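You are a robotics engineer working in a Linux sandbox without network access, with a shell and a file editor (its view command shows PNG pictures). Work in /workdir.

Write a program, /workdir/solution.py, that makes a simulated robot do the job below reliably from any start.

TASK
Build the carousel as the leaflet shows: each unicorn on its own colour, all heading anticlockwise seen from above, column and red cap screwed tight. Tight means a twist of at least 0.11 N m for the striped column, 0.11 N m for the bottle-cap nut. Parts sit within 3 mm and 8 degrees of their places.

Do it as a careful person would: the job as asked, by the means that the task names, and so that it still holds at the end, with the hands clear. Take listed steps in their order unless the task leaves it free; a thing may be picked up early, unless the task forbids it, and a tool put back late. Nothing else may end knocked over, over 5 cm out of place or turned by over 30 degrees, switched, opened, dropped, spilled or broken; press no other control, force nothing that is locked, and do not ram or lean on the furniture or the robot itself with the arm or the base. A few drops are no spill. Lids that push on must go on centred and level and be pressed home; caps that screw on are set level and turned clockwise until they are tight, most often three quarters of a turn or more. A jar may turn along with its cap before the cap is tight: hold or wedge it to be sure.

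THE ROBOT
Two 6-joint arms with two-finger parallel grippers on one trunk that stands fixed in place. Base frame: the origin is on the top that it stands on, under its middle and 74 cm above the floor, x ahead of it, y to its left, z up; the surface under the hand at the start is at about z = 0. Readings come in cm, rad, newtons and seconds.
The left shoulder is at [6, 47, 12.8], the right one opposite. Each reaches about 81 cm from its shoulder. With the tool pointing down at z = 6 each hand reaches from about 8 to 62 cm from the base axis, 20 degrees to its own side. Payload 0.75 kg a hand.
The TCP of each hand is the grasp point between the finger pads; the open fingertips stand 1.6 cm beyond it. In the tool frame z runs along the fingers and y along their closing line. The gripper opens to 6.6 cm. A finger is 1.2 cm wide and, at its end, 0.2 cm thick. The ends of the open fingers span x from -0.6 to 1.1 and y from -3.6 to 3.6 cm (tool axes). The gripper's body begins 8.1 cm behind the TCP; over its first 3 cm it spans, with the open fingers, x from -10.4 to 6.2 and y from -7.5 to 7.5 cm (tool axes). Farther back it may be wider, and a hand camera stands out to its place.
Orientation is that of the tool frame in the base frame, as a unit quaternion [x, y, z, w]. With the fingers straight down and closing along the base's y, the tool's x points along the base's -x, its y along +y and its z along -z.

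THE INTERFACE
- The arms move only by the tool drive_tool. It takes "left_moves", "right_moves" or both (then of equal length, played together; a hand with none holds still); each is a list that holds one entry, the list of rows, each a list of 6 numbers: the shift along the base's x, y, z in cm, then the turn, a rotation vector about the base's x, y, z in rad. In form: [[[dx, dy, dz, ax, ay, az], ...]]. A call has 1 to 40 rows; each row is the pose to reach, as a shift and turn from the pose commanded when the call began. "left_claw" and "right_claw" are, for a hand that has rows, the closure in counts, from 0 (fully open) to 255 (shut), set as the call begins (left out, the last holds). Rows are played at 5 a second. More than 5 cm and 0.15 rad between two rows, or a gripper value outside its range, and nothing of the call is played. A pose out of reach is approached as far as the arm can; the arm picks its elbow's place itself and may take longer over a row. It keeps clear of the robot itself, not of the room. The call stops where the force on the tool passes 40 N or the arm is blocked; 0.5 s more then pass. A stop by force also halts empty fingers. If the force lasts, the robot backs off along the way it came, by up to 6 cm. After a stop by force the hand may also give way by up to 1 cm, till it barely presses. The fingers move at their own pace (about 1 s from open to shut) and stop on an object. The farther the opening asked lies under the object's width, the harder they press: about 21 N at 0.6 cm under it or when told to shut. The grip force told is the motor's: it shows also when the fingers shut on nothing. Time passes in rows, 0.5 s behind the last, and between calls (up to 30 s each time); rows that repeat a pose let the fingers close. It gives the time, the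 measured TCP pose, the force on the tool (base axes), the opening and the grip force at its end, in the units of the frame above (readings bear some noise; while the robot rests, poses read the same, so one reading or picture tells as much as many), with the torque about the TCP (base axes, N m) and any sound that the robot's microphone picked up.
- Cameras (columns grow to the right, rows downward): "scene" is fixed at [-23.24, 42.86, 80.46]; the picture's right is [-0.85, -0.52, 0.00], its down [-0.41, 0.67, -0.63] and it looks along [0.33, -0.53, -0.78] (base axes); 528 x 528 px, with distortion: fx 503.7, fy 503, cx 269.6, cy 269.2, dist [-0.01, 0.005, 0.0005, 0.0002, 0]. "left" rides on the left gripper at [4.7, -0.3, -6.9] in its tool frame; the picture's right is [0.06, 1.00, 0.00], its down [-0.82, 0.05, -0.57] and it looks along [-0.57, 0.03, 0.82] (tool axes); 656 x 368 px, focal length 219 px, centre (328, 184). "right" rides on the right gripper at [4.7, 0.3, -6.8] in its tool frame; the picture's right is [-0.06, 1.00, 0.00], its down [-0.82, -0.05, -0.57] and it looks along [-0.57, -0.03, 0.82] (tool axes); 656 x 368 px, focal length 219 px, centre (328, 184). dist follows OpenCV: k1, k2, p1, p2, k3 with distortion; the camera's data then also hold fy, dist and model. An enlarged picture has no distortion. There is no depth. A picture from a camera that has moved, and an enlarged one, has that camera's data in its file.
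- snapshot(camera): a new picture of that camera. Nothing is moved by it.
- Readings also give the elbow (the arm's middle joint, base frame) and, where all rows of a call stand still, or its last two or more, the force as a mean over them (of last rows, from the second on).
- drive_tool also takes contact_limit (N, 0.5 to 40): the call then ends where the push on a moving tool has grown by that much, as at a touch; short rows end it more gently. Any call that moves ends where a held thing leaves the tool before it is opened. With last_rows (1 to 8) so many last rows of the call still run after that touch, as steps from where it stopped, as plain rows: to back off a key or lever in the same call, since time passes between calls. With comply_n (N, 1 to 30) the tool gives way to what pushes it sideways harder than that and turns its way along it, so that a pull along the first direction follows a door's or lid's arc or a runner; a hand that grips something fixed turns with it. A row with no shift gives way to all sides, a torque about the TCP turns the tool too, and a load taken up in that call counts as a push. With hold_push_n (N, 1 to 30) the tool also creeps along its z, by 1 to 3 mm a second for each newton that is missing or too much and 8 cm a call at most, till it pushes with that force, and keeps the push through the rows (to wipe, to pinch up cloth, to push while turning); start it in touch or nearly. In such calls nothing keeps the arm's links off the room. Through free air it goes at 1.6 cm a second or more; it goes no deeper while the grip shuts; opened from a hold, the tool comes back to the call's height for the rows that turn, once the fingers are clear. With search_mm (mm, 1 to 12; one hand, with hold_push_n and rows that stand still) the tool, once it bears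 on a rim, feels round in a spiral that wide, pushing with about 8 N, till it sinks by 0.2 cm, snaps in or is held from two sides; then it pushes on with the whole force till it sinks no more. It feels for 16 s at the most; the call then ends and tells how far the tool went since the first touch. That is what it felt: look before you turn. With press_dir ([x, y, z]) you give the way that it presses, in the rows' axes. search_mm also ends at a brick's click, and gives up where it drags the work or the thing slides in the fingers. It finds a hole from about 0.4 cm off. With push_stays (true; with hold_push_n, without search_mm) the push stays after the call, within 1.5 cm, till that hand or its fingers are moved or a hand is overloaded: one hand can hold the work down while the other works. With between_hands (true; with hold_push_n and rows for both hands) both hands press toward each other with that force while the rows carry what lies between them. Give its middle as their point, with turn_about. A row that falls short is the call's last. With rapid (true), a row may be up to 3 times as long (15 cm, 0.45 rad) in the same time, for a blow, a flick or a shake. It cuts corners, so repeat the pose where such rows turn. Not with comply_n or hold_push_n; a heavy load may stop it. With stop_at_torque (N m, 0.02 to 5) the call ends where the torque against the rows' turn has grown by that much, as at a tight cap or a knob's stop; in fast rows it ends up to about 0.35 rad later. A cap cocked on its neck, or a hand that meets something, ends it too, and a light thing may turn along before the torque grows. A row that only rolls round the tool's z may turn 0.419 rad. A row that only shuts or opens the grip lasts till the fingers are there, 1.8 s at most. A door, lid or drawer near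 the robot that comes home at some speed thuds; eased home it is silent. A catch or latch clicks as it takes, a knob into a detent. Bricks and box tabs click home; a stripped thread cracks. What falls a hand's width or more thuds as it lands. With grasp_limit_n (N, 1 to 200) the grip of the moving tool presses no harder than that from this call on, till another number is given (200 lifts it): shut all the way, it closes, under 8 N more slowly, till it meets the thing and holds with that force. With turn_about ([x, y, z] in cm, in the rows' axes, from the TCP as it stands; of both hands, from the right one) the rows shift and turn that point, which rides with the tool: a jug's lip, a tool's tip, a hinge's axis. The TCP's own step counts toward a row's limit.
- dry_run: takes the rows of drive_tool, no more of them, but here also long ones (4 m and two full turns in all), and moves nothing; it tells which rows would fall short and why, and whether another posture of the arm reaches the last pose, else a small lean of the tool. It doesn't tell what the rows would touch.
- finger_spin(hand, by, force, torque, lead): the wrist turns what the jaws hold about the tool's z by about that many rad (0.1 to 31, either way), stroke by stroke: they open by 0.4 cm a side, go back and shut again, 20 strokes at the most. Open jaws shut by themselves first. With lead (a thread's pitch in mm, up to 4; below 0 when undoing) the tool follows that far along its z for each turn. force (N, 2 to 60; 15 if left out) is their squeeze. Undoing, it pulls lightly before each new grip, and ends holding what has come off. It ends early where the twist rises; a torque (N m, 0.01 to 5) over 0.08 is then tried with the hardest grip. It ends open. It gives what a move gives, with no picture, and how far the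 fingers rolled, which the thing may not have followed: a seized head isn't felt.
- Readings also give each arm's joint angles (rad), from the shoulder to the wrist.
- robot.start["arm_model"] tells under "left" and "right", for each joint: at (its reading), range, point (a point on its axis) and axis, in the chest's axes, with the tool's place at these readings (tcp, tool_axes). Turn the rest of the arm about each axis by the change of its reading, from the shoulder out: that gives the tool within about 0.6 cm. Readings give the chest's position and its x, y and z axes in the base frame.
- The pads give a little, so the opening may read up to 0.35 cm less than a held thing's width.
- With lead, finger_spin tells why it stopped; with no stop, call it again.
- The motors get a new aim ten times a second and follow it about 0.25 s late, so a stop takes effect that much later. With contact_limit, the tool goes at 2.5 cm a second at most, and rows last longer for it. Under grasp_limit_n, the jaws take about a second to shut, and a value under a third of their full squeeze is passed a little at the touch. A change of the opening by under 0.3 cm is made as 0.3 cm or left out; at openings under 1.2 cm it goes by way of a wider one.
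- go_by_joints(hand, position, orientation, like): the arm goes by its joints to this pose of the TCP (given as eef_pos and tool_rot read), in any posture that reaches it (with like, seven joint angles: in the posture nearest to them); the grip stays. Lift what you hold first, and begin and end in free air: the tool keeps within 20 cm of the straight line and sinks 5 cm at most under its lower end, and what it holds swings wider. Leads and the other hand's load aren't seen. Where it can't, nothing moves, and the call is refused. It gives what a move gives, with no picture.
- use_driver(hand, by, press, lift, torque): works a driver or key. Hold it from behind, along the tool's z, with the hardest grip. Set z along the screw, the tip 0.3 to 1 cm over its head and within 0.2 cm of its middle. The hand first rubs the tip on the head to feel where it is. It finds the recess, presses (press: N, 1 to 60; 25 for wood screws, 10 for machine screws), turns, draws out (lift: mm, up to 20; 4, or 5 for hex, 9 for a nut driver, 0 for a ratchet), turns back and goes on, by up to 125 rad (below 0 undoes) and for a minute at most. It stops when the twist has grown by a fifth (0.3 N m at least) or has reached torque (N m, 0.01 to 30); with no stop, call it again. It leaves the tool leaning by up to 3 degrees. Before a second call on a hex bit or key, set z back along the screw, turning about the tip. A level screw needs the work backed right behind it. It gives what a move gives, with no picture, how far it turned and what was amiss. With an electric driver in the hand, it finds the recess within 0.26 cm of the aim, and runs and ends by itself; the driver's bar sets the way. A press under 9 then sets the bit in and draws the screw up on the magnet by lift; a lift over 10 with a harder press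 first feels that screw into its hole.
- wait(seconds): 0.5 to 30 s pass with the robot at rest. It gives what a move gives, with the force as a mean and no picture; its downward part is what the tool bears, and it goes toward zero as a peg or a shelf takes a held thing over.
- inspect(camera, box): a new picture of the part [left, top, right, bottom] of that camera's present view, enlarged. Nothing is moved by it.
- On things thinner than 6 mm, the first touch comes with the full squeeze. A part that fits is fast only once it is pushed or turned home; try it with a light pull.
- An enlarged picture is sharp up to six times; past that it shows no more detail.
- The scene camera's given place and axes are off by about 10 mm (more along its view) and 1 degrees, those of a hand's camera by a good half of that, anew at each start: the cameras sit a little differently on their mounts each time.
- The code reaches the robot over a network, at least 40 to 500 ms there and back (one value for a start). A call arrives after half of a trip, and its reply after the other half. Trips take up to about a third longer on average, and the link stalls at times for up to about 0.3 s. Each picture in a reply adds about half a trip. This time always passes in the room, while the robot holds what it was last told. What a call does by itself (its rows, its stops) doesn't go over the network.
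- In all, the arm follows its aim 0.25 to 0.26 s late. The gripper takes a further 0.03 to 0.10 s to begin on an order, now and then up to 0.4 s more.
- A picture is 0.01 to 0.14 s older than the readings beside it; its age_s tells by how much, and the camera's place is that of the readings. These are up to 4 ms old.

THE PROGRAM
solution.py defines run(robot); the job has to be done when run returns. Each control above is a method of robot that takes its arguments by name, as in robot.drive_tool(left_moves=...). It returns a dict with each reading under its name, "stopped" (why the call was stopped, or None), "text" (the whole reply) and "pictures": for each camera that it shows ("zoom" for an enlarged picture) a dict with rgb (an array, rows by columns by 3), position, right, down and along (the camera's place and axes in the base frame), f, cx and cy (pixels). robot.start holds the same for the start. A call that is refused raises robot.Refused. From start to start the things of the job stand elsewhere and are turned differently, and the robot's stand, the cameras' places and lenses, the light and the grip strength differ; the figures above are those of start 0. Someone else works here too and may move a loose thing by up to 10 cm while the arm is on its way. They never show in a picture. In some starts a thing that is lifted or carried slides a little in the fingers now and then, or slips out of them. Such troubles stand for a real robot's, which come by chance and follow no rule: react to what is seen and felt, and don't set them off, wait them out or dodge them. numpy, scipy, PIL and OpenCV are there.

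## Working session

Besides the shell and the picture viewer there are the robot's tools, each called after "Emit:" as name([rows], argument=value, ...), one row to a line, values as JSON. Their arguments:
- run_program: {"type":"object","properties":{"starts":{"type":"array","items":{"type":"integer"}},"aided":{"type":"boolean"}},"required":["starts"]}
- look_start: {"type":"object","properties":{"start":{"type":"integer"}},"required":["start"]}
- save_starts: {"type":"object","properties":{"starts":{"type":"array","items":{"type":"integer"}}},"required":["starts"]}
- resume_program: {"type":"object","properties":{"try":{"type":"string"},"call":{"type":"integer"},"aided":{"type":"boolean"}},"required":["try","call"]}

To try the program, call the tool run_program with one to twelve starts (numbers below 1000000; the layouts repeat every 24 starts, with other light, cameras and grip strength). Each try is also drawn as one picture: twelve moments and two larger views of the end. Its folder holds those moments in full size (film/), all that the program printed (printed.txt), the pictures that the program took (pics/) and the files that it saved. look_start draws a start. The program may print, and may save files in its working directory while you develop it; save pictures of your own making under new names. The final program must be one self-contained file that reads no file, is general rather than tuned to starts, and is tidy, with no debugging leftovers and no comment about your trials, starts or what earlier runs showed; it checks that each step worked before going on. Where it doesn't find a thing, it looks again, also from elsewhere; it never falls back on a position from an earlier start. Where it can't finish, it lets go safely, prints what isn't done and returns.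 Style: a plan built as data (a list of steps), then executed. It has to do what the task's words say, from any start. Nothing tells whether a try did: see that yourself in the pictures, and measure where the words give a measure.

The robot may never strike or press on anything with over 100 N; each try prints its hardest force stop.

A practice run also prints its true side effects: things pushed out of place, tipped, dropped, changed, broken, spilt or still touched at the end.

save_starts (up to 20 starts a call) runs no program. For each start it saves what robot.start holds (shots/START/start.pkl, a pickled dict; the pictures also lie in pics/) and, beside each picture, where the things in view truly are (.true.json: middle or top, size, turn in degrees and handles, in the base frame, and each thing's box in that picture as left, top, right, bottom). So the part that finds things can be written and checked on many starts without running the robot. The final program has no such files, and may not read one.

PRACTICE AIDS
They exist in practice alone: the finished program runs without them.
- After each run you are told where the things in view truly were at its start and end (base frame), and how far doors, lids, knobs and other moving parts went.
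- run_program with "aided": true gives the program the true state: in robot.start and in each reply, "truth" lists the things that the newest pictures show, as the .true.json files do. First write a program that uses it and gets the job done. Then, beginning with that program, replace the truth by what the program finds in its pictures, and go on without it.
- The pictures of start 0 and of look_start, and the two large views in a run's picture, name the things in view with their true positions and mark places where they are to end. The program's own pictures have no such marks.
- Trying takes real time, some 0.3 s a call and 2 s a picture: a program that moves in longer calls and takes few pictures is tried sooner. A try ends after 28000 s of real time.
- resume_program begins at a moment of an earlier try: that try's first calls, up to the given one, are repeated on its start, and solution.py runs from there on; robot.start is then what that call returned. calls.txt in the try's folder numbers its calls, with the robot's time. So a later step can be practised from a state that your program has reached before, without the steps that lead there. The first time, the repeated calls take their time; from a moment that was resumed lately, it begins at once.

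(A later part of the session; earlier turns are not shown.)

```bash
cd /workdir/s; ls -la; wc -l *.py; cat mk.sh res.sh; cat a_geo.py
```

```text
total 176
drwxr-xr-x  2 agent agent  4096 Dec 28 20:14 .
drwxr-xr-x 10 agent agent  4096 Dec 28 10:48 ..
-rw-r--r--  1 agent agent  2223 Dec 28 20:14 a_geo.py
-rw-r--r--  1 agent agent 12108 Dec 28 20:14 b_vis.py
-rw-r--r--  1 agent agent 16374 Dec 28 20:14 c_parts.py
-rw-r--r--  1 agent agent 17296 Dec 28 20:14 d_arm.py
-rw-r--r--  1 agent agent  5989 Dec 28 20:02 dev.py
-rw-r--r--  1 agent agent 12532 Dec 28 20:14 e_cell.py
-rw-r--r--  1 agent agent  3477 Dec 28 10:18 exp1.py
-rw-r--r--  1 agent agent   914 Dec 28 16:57 exp10.py
-rw-r--r--  1 agent agent  1189 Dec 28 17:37 exp11.py
-rw-r--r--  1 agent agent  1951 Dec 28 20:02 exp12.py
-rw-r--r--  1 agent agent  1113 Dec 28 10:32 exp2.py
-rw-r--r--  1 agent agent   572 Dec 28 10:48 exp3.py
-rw-r--r--  1 agent agent  1104 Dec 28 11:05 exp4.py
-rw-r--r--  1 agent agent  1004 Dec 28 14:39 exp5.py
-rw-r--r--  1 agent agent   869 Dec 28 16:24 exp6.py
-rw-r--r--  1 agent agent  1163 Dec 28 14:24 exp7.py
-rw-r--r--  1 agent agent  1333 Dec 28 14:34 exp8.py
-rw-r--r--  1 agent agent   996 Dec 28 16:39 exp9.py
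-rw-r--r--  1 agent agent 18962 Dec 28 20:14 f_job.py
-rw-r--r--  1 agent agent  1638 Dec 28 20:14 g_plan.py
-rwxr-xr-x  1 agent agent   100 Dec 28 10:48 mk.sh
-rw-r--r--  1 agent agent 11374 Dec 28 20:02 res.py
-rwxr-xr-x  1 agent agent   318 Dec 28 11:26 res.sh
    95 a_geo.py
   241 b_vis.py
   312 c_parts.py
   342 d_arm.py
   116 dev.py
   229 e_cell.py
    61 exp1.py
    21 exp10.py
    27 exp11.py
    43 exp12.py
    23 exp2.py
    14 exp3.py
    29 exp4.py
    28 exp5.py
    21 exp6.py
    24 exp7.py
    28 exp8.py
    26 exp9.py
   382 f_job.py
    43 g_plan.py
     1 res.py
  2106 total
#!/bin/sh
cd /workdir/s; cat [a-z]_*.py "$@" > ../solution.py; python3 -m py_compile ../solution.py
#!/bin/sh
# res.sh RUN CALL exp.py
cd /workdir/s; python3 - "$1" "$2" <<'PY'
import pickle,sys,base64
D=pickle.load(open(f'/workdir/runs/{sys.argv[1]}/shots.pkl','rb')); n=int(sys.argv[2])
open('res.py','w').write('RES = %r\n'%base64.b64encode(pickle.dumps((D['start'],D['states'][n],n))))
PY
./mk.sh dev.py res.py $3
"""Builds the unicorn carousel: spacer, deck, column, five unicorns, canopy and cap. Lengths are in cm."""
import copy
from contextlib import suppress

import cv2
import numpy as np
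from numpy.linalg import inv
from scipy.optimize import least_squares
from scipy.spatial.transform import Rotation


class Trouble(Exception):
    """A step did not go as it should."""


# ---------------------------------------------------------------- geometry

UP = np.array([0., 0., 1.])


def norm(v):
    return np.linalg.norm(v, axis=-1)


def unit(v):
    v = np.asarray(v, float)
    return v / np.maximum(norm(v), 1e-9)[..., None]


def ramp(x, a, b):
    return np.clip((x - a) / (b - a), 0, 1)


def wrap(angle):
    return (angle + np.pi) % (2 * np.pi) - np.pi


def pose(place=(0, 0, 0), turn=(0, 0, 0)):
    """A 4 x 4 pose from a place and a rotation vector or matrix."""
    T, turn = np.eye(4), np.array(turn, float)
    T[:3, :3] = turn if turn.ndim == 2 else cv2.Rodrigues(turn)[0]
    T[:3, 3] = place
    return T


def moved(T, X):
    return np.asarray(X, float) @ T[:3, :3].T + T[:3, 3]


def rotvec(T):
    return Rotation.from_matrix(T[:3, :3]).as_rotvec()


def gap_to(A, B):
    """The shift and the turn that lead from pose A to pose B."""
    return np.r_[B[:3, 3] - A[:3, 3], rotvec(B @ inv(A))]


def shifted(T, by):
    return pose(by) @ T


def raised(T, height):
    return shifted(T, height * UP)


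def between(A, B, share):
    gap = gap_to(A, B) * share
    return pose(A[:3, 3] + gap[:3], pose(turn=gap[3:])[:3, :3] @ A[:3, :3])


def yawed(degrees, place=(0, 0, 0)):
    return pose(place, np.radians(degrees) * UP)


def yaw_of(T):
    return np.degrees(np.arctan2(T[1, 0] - T[0, 1], T[0, 0] + T[1, 1]))


def tilt_of(T):
    return np.degrees(np.arccos(np.clip(T[2, 2], -1, 1)))


def hand_pose(place, yaw, pitch=0):
    """Fingers down, the camera looking toward yaw, and the fingertips swung that way by pitch (degrees)."""
    return yawed(yaw, place) @ pose(turn=(0, np.radians(180 - pitch), 0))


def ring(n, start=0, end=2 * np.pi):
    a = start + (end - start) * (np.arange(n) + .5) / n
    return np.c_[np.cos(a), np.sin(a), 0 * a]


def bearing(degrees):
    return yawed(degrees)[:3, 0]
```

```bash
cd /workdir/s; cat b_vis.py c_parts.py
```

```text
# ---------------------------------------------------------------- pictures

# Middle and half width of the hue (degrees), least and most saturation there, and its fall for each degree more.
PAINTS = {'wood': (39, 15, .26, .56, .014), 'yellow': (54, 12, .47, 1, .014), 'gold': (36, 3, .7, 1, 0),
          'green': (132, 22, .24, 1, 0), 'blue': (202, 14, .26, 1, 0), 'purple': (285, 23, .21, 1, 0),
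          'pink': (337, 17, .2, .56, 0), 'red': (3, 9, .56, 1, 0), 'ribs': (2, 12, .25, 1, 0)}


def likeness(rgb, paints):
    """How well colours fit any of the named paints, from 0 to 1. A leading '!' asks for none of them."""
    if paints == 'any':
        return np.ones(rgb.shape[:-1], np.float32)
    hsv = cv2.cvtColor(np.ascontiguousarray(rgb, np.float32).reshape(-1, 1, 3), cv2.COLOR_RGB2HSV)
    h, s, v = np.moveaxis(hsv.reshape(rgb.shape), -1, 0)
    best = np.zeros_like(h)
    for name in paints.lstrip('!').split():
        if name == 'grey':
            match = ramp(s, .32, .18)
        elif name == 'white':
            match = ramp(s, .32, .18) * ramp(v, 50, 80)
        elif name == 'lit':
            match = ramp(v, 55, 75)
        elif name == 'black':
            match = ramp(v, 135, 95) * ramp(s * v, 45, 25)
        else:
            hue, half, least, most, fall = PAINTS[name]
            off = (h - hue + 180) % 360 - 180
            match = (ramp(np.abs(off), half + 5, half) * ramp(v, 12, 28)
                     * ramp(s + fall * off, least - .08, least + .02) * ramp(s + fall * off, most + .1, most))
        best = np.maximum(best, match)
    return 1 - best if paints[0] == '!' else best


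class View:
    """A picture, its camera's pose, and a mask of what is covered in it."""

    def __init__(self, picture):
        self.image = picture['rgb'].astype(np.float32)
        self.focal, self.centre = picture['f'], np.array([picture['cx'], picture['cy']]) - .5
        axes = Rotation.from_matrix(np.c_[picture['right'], picture['down'], picture['along']])
        self.T = pose(picture['position'], axes.as_matrix())
        self.covered = np.zeros(self.image.shape[:2], np.uint8)
        self.maps = {}

    def moved(self, T):
        other = copy.copy(self)
        other.T, other.covered = T @ self.T, self.covered.copy()
        return other

    def halved(self):
        if 'half' not in self.maps:
            self.maps['half'] = cv2.pyrDown(self.image), {}
        other = copy.copy(self)
        (other.image, other.maps), other.covered = self.maps['half'], self.covered[::2, ::2]
        other.focal, other.centre = self.focal / 2, self.centre / 2
        return other

    def eye(self, T):
        """The camera's place in the frame T."""
        return moved(inv(T), self.T[:3, 3])

    def project(self, X):
        d = moved(inv(self.T), X)
        return self.centre + self.focal * d[..., :2] / np.maximum(d[..., 2:], .02)

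    def cover(self, points):
        """Masks the convex body that these points span."""
        points = points[moved(inv(self.T), points)[:, 2] > .3]
        if len(points) > 2:
            hull = cv2.convexHull(np.round(self.project(points)).clip(-30000, 30000).astype(np.int32))
            cv2.fillConvexPoly(self.covered, hull, 1)
            cv2.polylines(self.covered, [hull], True, 1, 5)

    def pixels(self, uv):
        height, width = self.covered.shape
        return (uv[..., 1] + .5).clip(0, height - 1).astype(int), (uv[..., 0] + .5).clip(0, width - 1).astype(int)

    def sees(self, uv, margin=2):
        inside = (uv > margin) & (uv < np.array(self.covered.shape[::-1]) - 1 - margin)
        return inside[..., 0] & inside[..., 1] & (self.covered[self.pixels(uv)] == 0)

    def sample(self, uv):
        return cv2.remap(self.image, uv.astype(np.float32), None, cv2.INTER_CUBIC,
                         borderMode=cv2.BORDER_REPLICATE).clip(0, 255)

    def paint(self, paints, spread=0):
        """The likeness of each pixel to these paints, at its best within so many pixels."""
        if (paints, spread) not in self.maps:
            if spread:
                found = cv2.dilate(cv2.blur(self.paint(paints), (2, 2)), np.ones((2 * spread + 1,) * 2, np.uint8))
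            elif paints[0] == '!':
                found = 1 - self.paint(paints[1:])
            elif paints == 'hole':
                value = cv2.GaussianBlur(self.image.max(2), (0, 0), .6)
                around = cv2.morphologyEx(value, cv2.MORPH_CLOSE, np.ones((int(self.focal / 9) | 1,) * 2, np.uint8))
                found = ramp(value / (around + 1), .8, .5)
            else:
                found = likeness(self.image, paints)
            self.maps[paints, spread] = found
        return self.maps[paints, spread]


class Edge:
    """Points of an outline, the step from each to the next, the way out of it, and the paints on its two sides."""

    def __init__(self, X, along, out, inside='any', outside='any', shown=True, weight=1., darker=0):
        self.X, self.along, self.out = X, np.broadcast_to(along, X.shape), np.broadcast_to(out, X.shape)
        self.kind = inside, outside, weight, darker
        self.shown = np.ones(len(X), bool) & shown

    def moved(self, T):
        return Edge(moved(T, self.X), self.along @ T[:3, :3].T, self.out @ T[:3, :3].T, *self.kind[:2], self.shown, *self.kind[2:])

    def facing(self, eye, sign=1, least=0.):
        self.shown &= sign * (unit(eye - self.X) * self.out).sum(1) > least
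        return self


def merged(edges):
    """The shown points of these edges, as one edge of each kind."""
    return [Edge(*(np.concatenate([getattr(edge, name)[edge.shown] for edge in edges if edge.kind == kind])
                   for name in ('X', 'along', 'out')), *kind[:2], True, *kind[2:])
            for kind in dict.fromkeys(edge.kind for edge in edges)]


def circle(radius, z, n, *paints, arc=(0, 2 * np.pi), **more):
    u = ring(n, *arc)
    return Edge(u * radius + z * UP, np.cross(UP, u) * radius * (arc[1] - arc[0]) / n, u, *paints, **more)


def line(a, b, n, out, *paints, **more):
    a, b = np.asarray(a, float), np.asarray(b, float)
    return Edge(a + np.outer((np.arange(n) + .5) / n, b - a), (b - a) / n, np.asarray(out, float), *paints, **more)


def flanks(radius, low, high, eye, n, *paints, **more):
    """The two sides of an upright cylinder, as the eye sees them."""
    distance = max(norm(eye[:2]), 1e-6)
    spread = np.arccos(min(radius / distance, 1))
    ways = [bearing(np.degrees(np.arctan2(eye[1], eye[0]) + sign * spread)) for sign in (-1, 1)]
    return [line(u * radius + low * UP, u * radius + high * UP, n, u, *paints, shown=distance > 1.3 * radius, **more)
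            for u in ways]


def rounded_rim(radius, z, rounding, eye, n, *paints, **more):
    """The upper rim of a cylinder with a rounded edge, where it is a silhouette."""
    u = ring(n)
    core = u * (radius - rounding) + (z - rounding) * UP
    outward, upward = ((eye - core) * u).sum(1), eye[2] - core[:, 2]
    slope = np.arctan2(upward, outward) - np.arccos(np.minimum(rounding / np.hypot(outward, upward), 1))
    normal = u * np.cos(slope)[:, None] + np.outer(np.sin(slope), UP)
    return Edge(core + rounding * normal, np.cross(UP, u) * radius * 2 * np.pi / n, normal, *paints,
                shown=(slope > 0) & (slope < np.pi / 2), **more)


def find_edges(view, edges, T, reach):
    """Seeks the picture's edge across each outline point, up to reach pixels away.

    Gives the points, their finds, normals and weights, and the weight of all that was sought."""
    across = np.arange(-int(reach) - 4, int(reach) + 4.1, .5)
    found, sought = [(np.zeros((0, 3)), np.zeros((0, 2)), np.zeros((0, 2)), np.zeros(0))], 0.
    for edge in merged(edges):
        inside, outside, weight, darker = edge.kind
        uv = view.project(moved(T, edge.X))
        use = view.sees(uv, 3)
        if not use.any():
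            continue
        X, uv = edge.X[use], uv[use]
        tangent = view.project(moved(T, X + .1 * edge.along[use])) - uv
        weight, tangent = weight * np.minimum(norm(tangent) / .3, 1), unit(tangent)
        normal = tangent[:, ::-1] * [1, -1]
        normal[((view.project(moved(T, X + .01 * edge.out[use])) - uv) * normal).sum(1) < 0] *= -1
        spots = uv[:, None] + across[:, None] * normal[:, None]
        profile = sum(view.sample(spots + k * tangent[:, None]) for k in (-1, 0, 1)) / 3
        change = np.roll(profile, -2, 1) - np.roll(profile, 2, 1)
        light = change.mean(2)
        strength = np.sqrt(light ** 2 + 2 * ((change - light[..., None]) ** 2).sum(2))
        score = np.sqrt(ramp(strength / (profile.mean(2) + 30), .03, .25))
        score *= np.roll(likeness(profile, inside), 4, 1) * np.roll(likeness(profile, outside), -4, 1)
        score *= (strength >= np.roll(strength, 1, 1)) & (strength >= np.roll(strength, -1, 1))
        score *= (darker * light >= 0) & (np.abs(across) <= reach) & view.sees(spots)
        row, best = np.arange(len(X)), np.argmax(score * np.exp(-.7 * (across / reach) ** 2), 1).clip(1, len(across) - 2)
        before, peak, after = (strength[row, best + k] for k in (-1, 0, 1))
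        offset = across[best] + np.clip(.25 * (before - after) / np.minimum(before - 2 * peak + after, -1e-3), -.25, .25)
        good = score[row, best] > .2
        sought += weight.sum()
        found.append((X[good], (uv + offset[:, None] * normal)[good], normal[good], (weight * score[row, best])[good]))
    return [np.concatenate(column) for column in zip(*found)], sought


class Fit:
    """The pose within reach of a guess that puts an outline on the pictures' edges.

    slack is the spread of the guess along and about its own axes (cm, rad). share tells how much of the visible
    outline lies on edges, and support how much outline that is."""

    def __init__(self, views, outline, guess, slack, reach=.6):
        prior = np.diag(1 / np.r_[np.broadcast_to(slack[0], 3), np.broadcast_to(slack[1], 3)] ** 2)
        T, rounds_left = guess, 2
        while rounds_left:
            finds, widest = [], 0
            for view in views:
                edges = outline(view.eye(T))
                pixels = reach * view.focal / np.median(norm(np.concatenate([edge.X for edge in edges]) - view.eye(T)))
                widest = max(widest, pixels)
                while pixels > 9:
                    view, pixels = view.halved(), pixels / 2
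                finds.append((view, max(pixels, 2.5), *find_edges(view, edges, T, max(pixels, 2.5))))
            for turn in range(4):
                off = inv(guess) @ T
                H, b, self.support = prior.copy(), -prior @ np.r_[off[:3, 3], rotvec(off)], 0.
                for view, pixels, (X, uv, normal, weight), _ in finds:
                    seen, scale = inv(view.T) @ T, max(.5, pixels / (1 + 1.3 * turn))
                    d = moved(seen, X)
                    miss = ((uv - view.project(moved(T, X))) * normal).sum(1)
                    G = np.c_[normal, -(normal * d[:, :2]).sum(1) / d[:, 2]] * (view.focal / d[:, 2:]) @ seen[:3, :3]
                    J = np.c_[G, np.cross(X, G)]
                    w = weight / (1 + (miss / scale) ** 2) ** 2 / (2 * scale) ** 2
                    H += J.T @ (J * w[:, None])
                    b += J.T @ (w * miss)
                    self.support += weight[np.abs(miss) < 1.2].sum()
                step = np.linalg.solve(H, b)
                T = T @ pose(step[:3], step[3:])
            rounds_left -= widest < 4
            reach *= .6
        self.T, self.spread = T, np.sqrt(np.diag(np.linalg.inv(H)))
        self.sought = sum(find[3] for find in finds)
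        self.share = self.support / max(self.sought, 1)
        self.merit = self.support * self.share


def best_fit(views, outline, guesses, slack, reach, enough):
    """The fit from the first guess that is good enough, or else the best. A later guess has to be clearly better."""
    fits = []
    for guess in guesses:
        fits.append(Fit(views, outline, guess, slack, reach))
        if fits[-1].share > enough:
            break
    return max(fits, key=lambda fit: fit.merit * (1.15 if fit is fits[0] else 1))


# ---------------------------------------------------------------- the parts
# Each has its origin in the middle of its underside. level is where that lies in the finished carousel.

COLOURS = ['pink', 'yellow', 'green', 'blue', 'purple']  # the deck's fields, anticlockwise
STUD = .39
SQUASH = .7  # how much thinner a unicorn looks between the fingers
OWN_SHRINK = .12  # keeps a part from hiding its own outline
FLOOR, SLOT_RADIUS, SLOT_TOP = .44, 5.605, 1.61  # on the deck


def rings(n, *sizes):
    return np.concatenate([ring(n) * radius + z * UP for radius, z in sizes])


def stud_outline(low, top, eye):
    end = circle(.29, top, 16, '!wood').facing(eye, -1, .2)
    return flanks(STUD, low + .3, top - .2, eye, 20, '!wood') + [end]


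def bore_outline(top):
    return [circle(.44, top - .11, 20, darker=1), circle(.56, top, 20, 'wood', 'wood', weight=.3)]


class Part:
    """A round part made of upright cylinders: radius, bottom, top, and the place of the axis if it is off the middle."""
    name, solids, level, turns, lean = '', [], 0., [0], .03
    thread = 0.  # how far it screws down
    flat, play = False, (.35, (.06, .06, .03))  # play: how far off its pose in the fingers may be
    feel, bite = [(0, -.8)], .35  # its way in (to the side, up) from where it begins to engage; how deep it must get
    asides = [0]  # how far to the side the hand goes for a look at it
    width, hold, pitches = 0., (0, 0, 0), [0]  # between the pads; the pad's point that meets the axis, and how high

    def __init__(self):
        self.T, self.held = None, False
        self.cylinders = [(solid + (0, 0))[:5] for solid in self.solids]
        self.skin = np.concatenate([ring(int(7 + 4 * r)) * r + [x, y, z] for r, low, high, x, y in self.cylinders
                                    for z in np.linspace(low, high, int((high - low) / (1 + r / 2)) + 2)])

    @property
    def size(self):
        return np.ptp(self.skin, axis=0).max()

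    @property
    def slack(self):
        """How far off a guess of its turn may be, about each of its axes."""
        return np.array([self.lean, self.lean, .3 if len(self.turns) > 1 else .001])

    @property
    def place(self):
        return self.T[:3, 3]

    def frame(self, margin=1.):
        """Points around the part, for a picture to take in."""
        return moved(self.T, self.skin + margin * np.sign(self.skin - self.skin.mean(0)))

    def grasp(self, yaw, pitch=0):
        """A tool pose, in the part's frame, for taking it."""
        x, z, height = self.hold
        return hand_pose(height * UP, yaw, pitch) @ pose((-x, 0, -z))

    def grasps(self):
        return [self.grasp(yaw, pitch) for pitch in self.pitches for yaw in range(0, 360, 15)]

    def squared(self, grip):
        """The pose in the tool frame that the shutting fingers push the part into."""
        z = unit(grip[:3, 2] * [1, 0, 1])
        x = unit(np.cross(grip[:3, 1] * [not self.flat, 1, not self.flat], z))
        return pose(grip[:3, 3] * [1, 0, 1], np.c_[x, np.cross(z, x), z])

    def distance(self, X):
        """How far points lie outside the part."""
        sides = np.array([(norm(X[:, :2] - [x, y]) - r, np.maximum(low - X[:, 2], X[:, 2] - high))
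                          for r, low, high, x, y in self.cylinders])
        return (np.linalg.norm(sides.clip(0), axis=1) + sides.max(1).clip(None, 0)).min(0)

    def hides(self, X, eye, shrink=0.):
        """Whether the part stands between points and the eye."""
        way, hidden = eye - X, np.zeros(len(X), bool)
        rise = np.where(np.abs(way[:, 2]) < 1e-6, 1e-6, way[:, 2])
        for r, low, high, x, y in self.cylinders:
            enter, leave = np.sort([(low + shrink - X[:, 2]) / rise, (high - shrink - X[:, 2]) / rise], axis=0).clip(0, 1)
            off = X[:, :2] - [x, y]
            nearest = np.clip(-(off * way[:, :2]).sum(1) / (norm(way[:, :2]) ** 2 + 1e-9), enter, leave)
            hidden |= (leave > enter) & (norm(off + way[:, :2] * nearest[:, None]) < r - shrink)
        return hidden

    def outline(self, eye):
        edges = merged(self.edges(eye))
        hidden = self.hides(np.concatenate([edge.X for edge in edges]), eye, OWN_SHRINK)
        for edge, gone in zip(edges, np.split(hidden, np.cumsum([len(edge.X) for edge in edges]))):
            edge.shown &= ~gone
        return edges


class Base(Part):
    name, solids = 'base', [(8, 0, 1.8), (7.7, 1.8, 2.2), (7.18, 2.2, 2.7), (6.9, 2.7, 3.03), (STUD + .15, 3.03, 7.6)]
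    spots = [(rings(6, (3, 3), (6, 3)), 'wood', 1), (rings(16, (7.4, 2.2)), 'wood', 1), (rings(20, (9.2, 1.5)), '!wood', .85)]

    def edges(self, eye):
        upper = rounded_rim(7.18, 3.03, .44, eye, 90, 'wood', '!wood')
        behind = upper.X + (upper.X - eye) * ((upper.X[:, 2] - 2.1) / (eye[2] - upper.X[:, 2]))[:, None]
        upper.shown &= norm(behind[:, :2]) > 8
        return [rounded_rim(8, 2.2, .445, eye, 90, 'wood', '!wood'), upper,
                circle(7.18, 2.2, 70, 'wood', 'wood', weight=.3).facing(eye, 1, .3),
                circle(STUD, 3.03, 12, '!wood', 'wood', weight=.5).facing(eye)] + stud_outline(3.03, 7.6, eye)

    def outline(self, eye):
        edges = self.edges(eye)
        for edge in edges[:3]:
            edge.shown &= ~self.hides(edge.X, eye, OWN_SHRINK)
        return edges


class Spacer(Part):
    name, solids, level, lean = 'spacer', [(1.3, 0, 1.4)], 3.03, .3
    width, hold, pitches = 2.6, (.35, 1, .95), [0, 15, 30]
    spots = [(rings(6, (.2, 1.25)), 'hole', .9), (rings(10, (.95, 1.4)), 'wood', 1), (rings(10, (.95, 1.4)), '!hole', .9)]

    def edges(self, eye):
        return [circle(1.3, 1.4, 50, 'wood'), circle(1.3, 0, 50, 'wood', weight=.4).facing(eye, 1, .1),
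                *flanks(1.3, .1, 1.3, eye, 8, 'wood'), *bore_outline(1.4)]


class Deck(Part):
    name, level, turns = 'deck', 4.43, range(0, 360, 15)
    width, hold, pitches = 2.8, (.35, 1, 1.45), [0, 15]
    solids = [(7, 0, FLOOR), (1.4, FLOOR, 2)] + [
        (.56, FLOOR, SLOT_TOP, *moved(yawed(72 * k), [SLOT_RADIUS, y, 0])[:2]) for k in range(5) for y in (-.35, .35)]
    spots = [(np.array([r * bearing(72 * k + a) + FLOOR * UP for r in (2.8, 5.9) for a in (-22, 22)]), colour, 1)
             for k, colour in enumerate(COLOURS)]

    @staticmethod
    def slot(colour):
        """Where the unicorn of that colour stands on the deck."""
        return yawed(72 * COLOURS.index(colour)) @ yawed(90, (SLOT_RADIUS, 0, .4))

    def edges(self, eye):
        edges = [circle(7, FLOOR, 70, 'white', '!white', weight=.3).facing(eye, -1),
                 circle(7, 0, 70, 'grey', weight=.3).facing(eye, 1, .3), circle(1.4, 2, 40, 'wood'), *bore_outline(2)]
        half = np.pi / 5 - .037
        for k, colour in enumerate(COLOURS):
            middle, u, v = 2 * np.pi * k / 5, bearing(72 * k), bearing(72 * k + 90)
            mouth = u * SLOT_RADIUS + SLOT_TOP * UP
            edges.append(circle(6.8, FLOOR, 20, colour, '!' + colour, arc=(middle - .93 * half, middle + .93 * half)))
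            for sign in (-1, 1):
                spoke = bearing(np.degrees(middle + sign * half))
                edges.append(line(2 * spoke + FLOOR * UP, 6.5 * spoke + FLOOR * UP, 14, sign * np.cross(UP, spoke),
                                  colour, '!' + colour))
                for out, along, n in ((.172 * u, .38 * v, 8), (.476 * v, .12 * u, 3)):
                    side = mouth + sign * out
                    edges.append(line(side - along, side + along, n, sign * unit(out), 'any', colour, darker=1))
                for out, along, n in ((.495 * u, .7 * v, 10), (.8 * v, .42 * u, 6)):
                    side = mouth + sign * out
                    edges.append(line(side - along, side + along, n, sign * unit(out), colour, colour,
                                      darker=-1).facing(eye, 1, .2))
        return edges


class Column(Part):
    name, solids, level = 'column', [(1.25, 0, 8.5), (STUD, 8.5, 12.4)], 6.5
    width, hold, thread = 2.5, (.25, 0, 7), .5
    side = np.outer(np.linspace(.8, 6.5, 13), UP)
    spots = [(side, 'purple', .6), (side, '!purple', .3), (rings(8, (.9, 8.5)), 'wood', .9),
             (rings(10, (2.4, 8.5)), '!purple', .85)]

    def edges(self, eye):
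        return [circle(1.235, 8.5, 40, 'wood'), circle(1.235, 0, 40, 'wood', weight=.5).facing(eye, 1, .05),
                *flanks(1.255, .6, 8, eye, 40, 'purple white'), *stud_outline(8.5, 12.4, eye)]


class Canopy(Part):
    name, level = 'canopy', 13.27
    width, hold, pitches, feel, bite = 2.7, (.35, 1, 4.15), [15, 25], [(0, -2.7)], 2.2
    solids = [(7.2, 0, .96), (5.2, .96, 1.7), (3.2, 1.7, 2.5), (1.348, 2.5, 4.8)]
    roof = np.r_[rings(17, (3.5, 2.4)), rings(23, (6.3, 1.3))]
    spots = [(roof, 'pink', .6), (roof, '!pink', .35), (roof, 'pink white', 1), (rings(6, (.95, 4.8)), 'wood', .9),
             (rings(14, (8.3, .5)), '!pink', 1)]

    def edges(self, eye):
        return [circle(7.2, .96, 120, 'pink white', '!pink'), circle(1.348, 4.8, 40, 'wood'),
                circle(7.2, 0, 90, 'pink white', '!pink').facing(eye, 1, .3),
                circle(1.348, 3.19, 30, 'wood', 'pink white', weight=.5).facing(eye),
                *flanks(1.348, 3.4, 4.7, eye, 6, 'wood', '!wood'), *bore_outline(4.8)]


class Cap(Part):
    name, solids, level, lean = 'cap', [(1.5, 0, 1.4)], 18.07, .3
    width, hold, pitches, thread, bite = 3, (.3, 1, .95), [0, 15, 30], .4, .22
    spots = [(rings(4, (.4, 1.4), (1.1, 1.4)), 'red', 1), (rings(10, (2.6, .7)), '!red', .9)]

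    def edges(self, eye):
        return [rounded_rim(1.47, 1.4, .1, eye, 50, 'ribs', '!red'), circle(1.5, 0, 50, 'ribs', '!red').facing(eye),
                *flanks(1.5, .1, 1.2, eye, 12, 'ribs', '!red')]


class Unicorn(Part):
    """A flat figure on a stick, heading along its x."""
    turns, width, hold, asides = range(0, 360, 15), .35, (.35, .8, 4.1), [4.5, -4.5]
    flat, play = True, ((.3, .03, .3), (.008, .06, .008))
    feel, bite = [(0, -.15), (.3, -.2), (-.3, -.25), (.3, -.3), (0, -.35), (0, -1.1)], .6
    # Runs of its rim: paint, half the thickness, corners (x, z).
    rim = [('wood', .145, [(-.45, 3.3), (-.45, .14), (-.3, 0), (.3, 0), (.45, .14)]),
           ('coat', .2, [(.45, 3.32), (.71, 2.28), (.91, 2.18), (1.11, 2.29), (1.03, 3.3), (1.48, 3.16), (1.39, 2.42),
                         (1.58, 2.26), (1.79, 2.37), (1.92, 3.38), (1.4, 3.74), (1.49, 4.03), (1.42, 4.63), (1.58, 5.13),
                         (2.21, 4.95), (2.43, 5.12), (2.42, 5.41)]),
           ('gold', .145, [(1.73, 5.94), (2.06, 7.11)]),
           ('coat', .2, [(1.42, 6.13), (1.15, 6.12), (.93, 6.53)]),
           ('white', .155, [(.91, 6.2), (.68, 6.08)]),
           ('coat', .2, [(-.06, 4.94), (-1.12, 4.83)]),
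           ('white', .155, [(-1.47, 4.69), (-2.21, 4.59), (-2.4, 4.34), (-2.28, 3.33), (-2.1, 3.33), (-1.82, 4.08)]),
           ('coat', .2, [(-1.68, 4.17), (-1.65, 3.87), (-1.54, 3.49), (-2.14, 2.4), (-1.99, 2.19), (-1.75, 2.21),
                         (-1.09, 3.32)])]
    solids = [(.45, 0, 3.3), (.8, 2.2, 4.8, -1.6, 0), (.8, 3.3, 5.5), (.8, 2.2, 7.1, 1.6, 0)]

    def __init__(self, colour):
        super().__init__()
        self.colour, self.name = colour, f'{colour} unicorn'
        self.corners = np.array([(x, 0, z) for _, _, run in self.rim for x, z in run])
        self.sides = [(colour if paint == 'coat' else paint, half) for paint, half, run in self.rim for _ in run]
        self.skin = np.concatenate([self.corners + [0, y, 0] for y in (-.2, .2)])
        figure = np.ones((500, 500), np.uint8)
        cv2.fillPoly(figure, [np.round(self.corners[:, ::2] * 40 + [250, 100]).astype(np.int32)], 0)
        self.outside = (cv2.distanceTransform(figure, cv2.DIST_L2, 5) - cv2.distanceTransform(1 - figure, cv2.DIST_L2, 5)) / 40
        body = [(-1.3, 4.2), (-.9, 3.7), (0, 3.6), (.9, 3.8), (1, 4.5), (1.2, 5.3), (1.9, 5.4), (-1.8, 2.6), (1.6, 2.9)]
        self.spots = [(np.array([(x, 0, z) for x, z in body]), colour, 1),
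                      (np.array([(x, y, 6) for x in (-1.5, 0) for y in (-1.3, 1.3)] + [(-3.4, 0, 4), (3.4, 0, 4)]),
                       '!' + colour, .7),
                      (np.array([(1.7, 0, 6.2), (1.85, 0, 6.6)]), 'gold', .8)]

    def grasps(self):
        return [self.grasp(yaw, pitch) for yaw in (0, 180) for pitch in (-27, 27)]

    def off_rim(self, X):
        cell = X[..., ::2] * 40 + [250, 100]
        within = cell.clip(0, 499)
        return self.outside[within[..., 1].astype(int), within[..., 0].astype(int)] + norm(cell - within) / 40

    def distance(self, X):
        return np.hypot(self.off_rim(X).clip(0), (np.abs(X[:, 1]) - .2).clip(0))

    def hides(self, X, eye, shrink=0.):
        way = unit(eye - X)
        drift = np.where(np.abs(way[:, 1]) < 1e-4, 1e-4, way[:, 1])
        half = np.abs(X[:, 1]) - .005 if shrink == OWN_SHRINK else .2
        enter, leave = np.sort([(-half - X[:, 1]) / drift, (half - X[:, 1]) / drift], axis=0).clip(0, norm(X) + 7)
        rays = X + way * np.linspace(enter, leave, 24)[..., None]
        return (leave > enter) & (self.off_rim(rays) < .05 - shrink).any(0)

    def edges(self, eye):
        near = np.array([0, np.sign(eye[1]) or 1, 0])
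        ends = np.roll(self.corners, -1, 0)
        outs = unit(np.cross([0, 1, 0], ends - self.corners))
        seen = ((eye - self.corners) * outs).sum(1) > 0
        edges = []
        for k, (a, b, out, (paint, half)) in enumerate(zip(self.corners, ends, outs, self.sides)):
            half *= SQUASH if self.held else 1
            paints = (paint, 'any' if paint in ('wood', 'white') else '!' + paint)
            a, b, n = .95 * a + .05 * b, .05 * a + .95 * b, int(norm(b - a) / .12) + 2
            if seen[k]:
                edges.append(line(a - half * near, b - half * near, n, -near, *paints))
            if seen[k] != (abs(eye[1]) > half):
                edges.append(line(a + half * near, b + half * near, n, near if seen[k] else out, *paints))
            corner, before = self.corners[k], self.sides[k - 1][0]
            if seen[k] and seen[k - 1] and before != paint:
                edges.append(line(corner - .08 * near, corner + .08 * near, 3, unit(a - b), paint, before))
        return edges


class Trunk(Part):
    name, solids = 'trunk', [(5.7, 0, 8), (3.3, 8, 56), (9, 0, 16, 4, 47), (9, 0, 16, 4, -47)]


# ---------------------------------------------------------------- finding parts

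def paint_scores(views, part, places, turn):
    """How much the pictures look like the part at each of these places, from 0 to 1."""
    total, count = np.zeros(len(places)), np.zeros(len(places))
    for view in views:
        score, shown = np.ones(len(places)), []
        spread = int(round(.2 * view.focal / max(view.T[2, 3], 12)))
        for points, paint, expected in part.spots:
            uv, wanted = view.project(places[:, None] + moved(turn, points)), paint[0] != '!'
            sees, match = view.sees(uv), view.paint(paint, spread * wanted)[view.pixels(uv)]
            score *= np.minimum((match * sees).sum(1) / np.maximum(sees.sum(1), 1) / expected, 1.05)
            shown.append(sees.mean(1))
        weight = (np.min(shown, axis=0) > .3) * np.mean(shown, axis=0) ** 2
        total += score * weight
        count += weight
    return total / (count + .4)


def candidates(views, part, low, high, others=(), most=3):
    """The likeliest upright poses of a part between two corners and clear of other parts, best first, with scores."""
    step = np.clip(part.size / 14, .3, 1.)
    places = np.stack(np.meshgrid(*[np.arange(a, b + .01, step) for a, b in zip(low, high)]), -1).reshape(-1, 3)
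    points, paint, _ = part.spots[0]
    if part.size < 13:
        middle = places + points.mean(0) * UP
        places = places[sum(view.paint(paint, 6)[view.pixels(view.project(middle))] for view in views) > .3]
    for other in others:
        places = places[other.distance(moved(inv(other.T), places + .3 * UP)) > .8]
    if not len(places):
        return []
    scores = np.array([paint_scores(views, part, places, yawed(turn)) for turn in part.turns])
    found = []
    while len(found) < most and scores.max() > .08:
        turn, k = np.unravel_index(scores.argmax(), scores.shape)
        found.append((scores[turn, k], yawed(part.turns[turn], places[k])))
        scores[:, norm(places - places[k]) < part.size / 2] = 0
    return found
```

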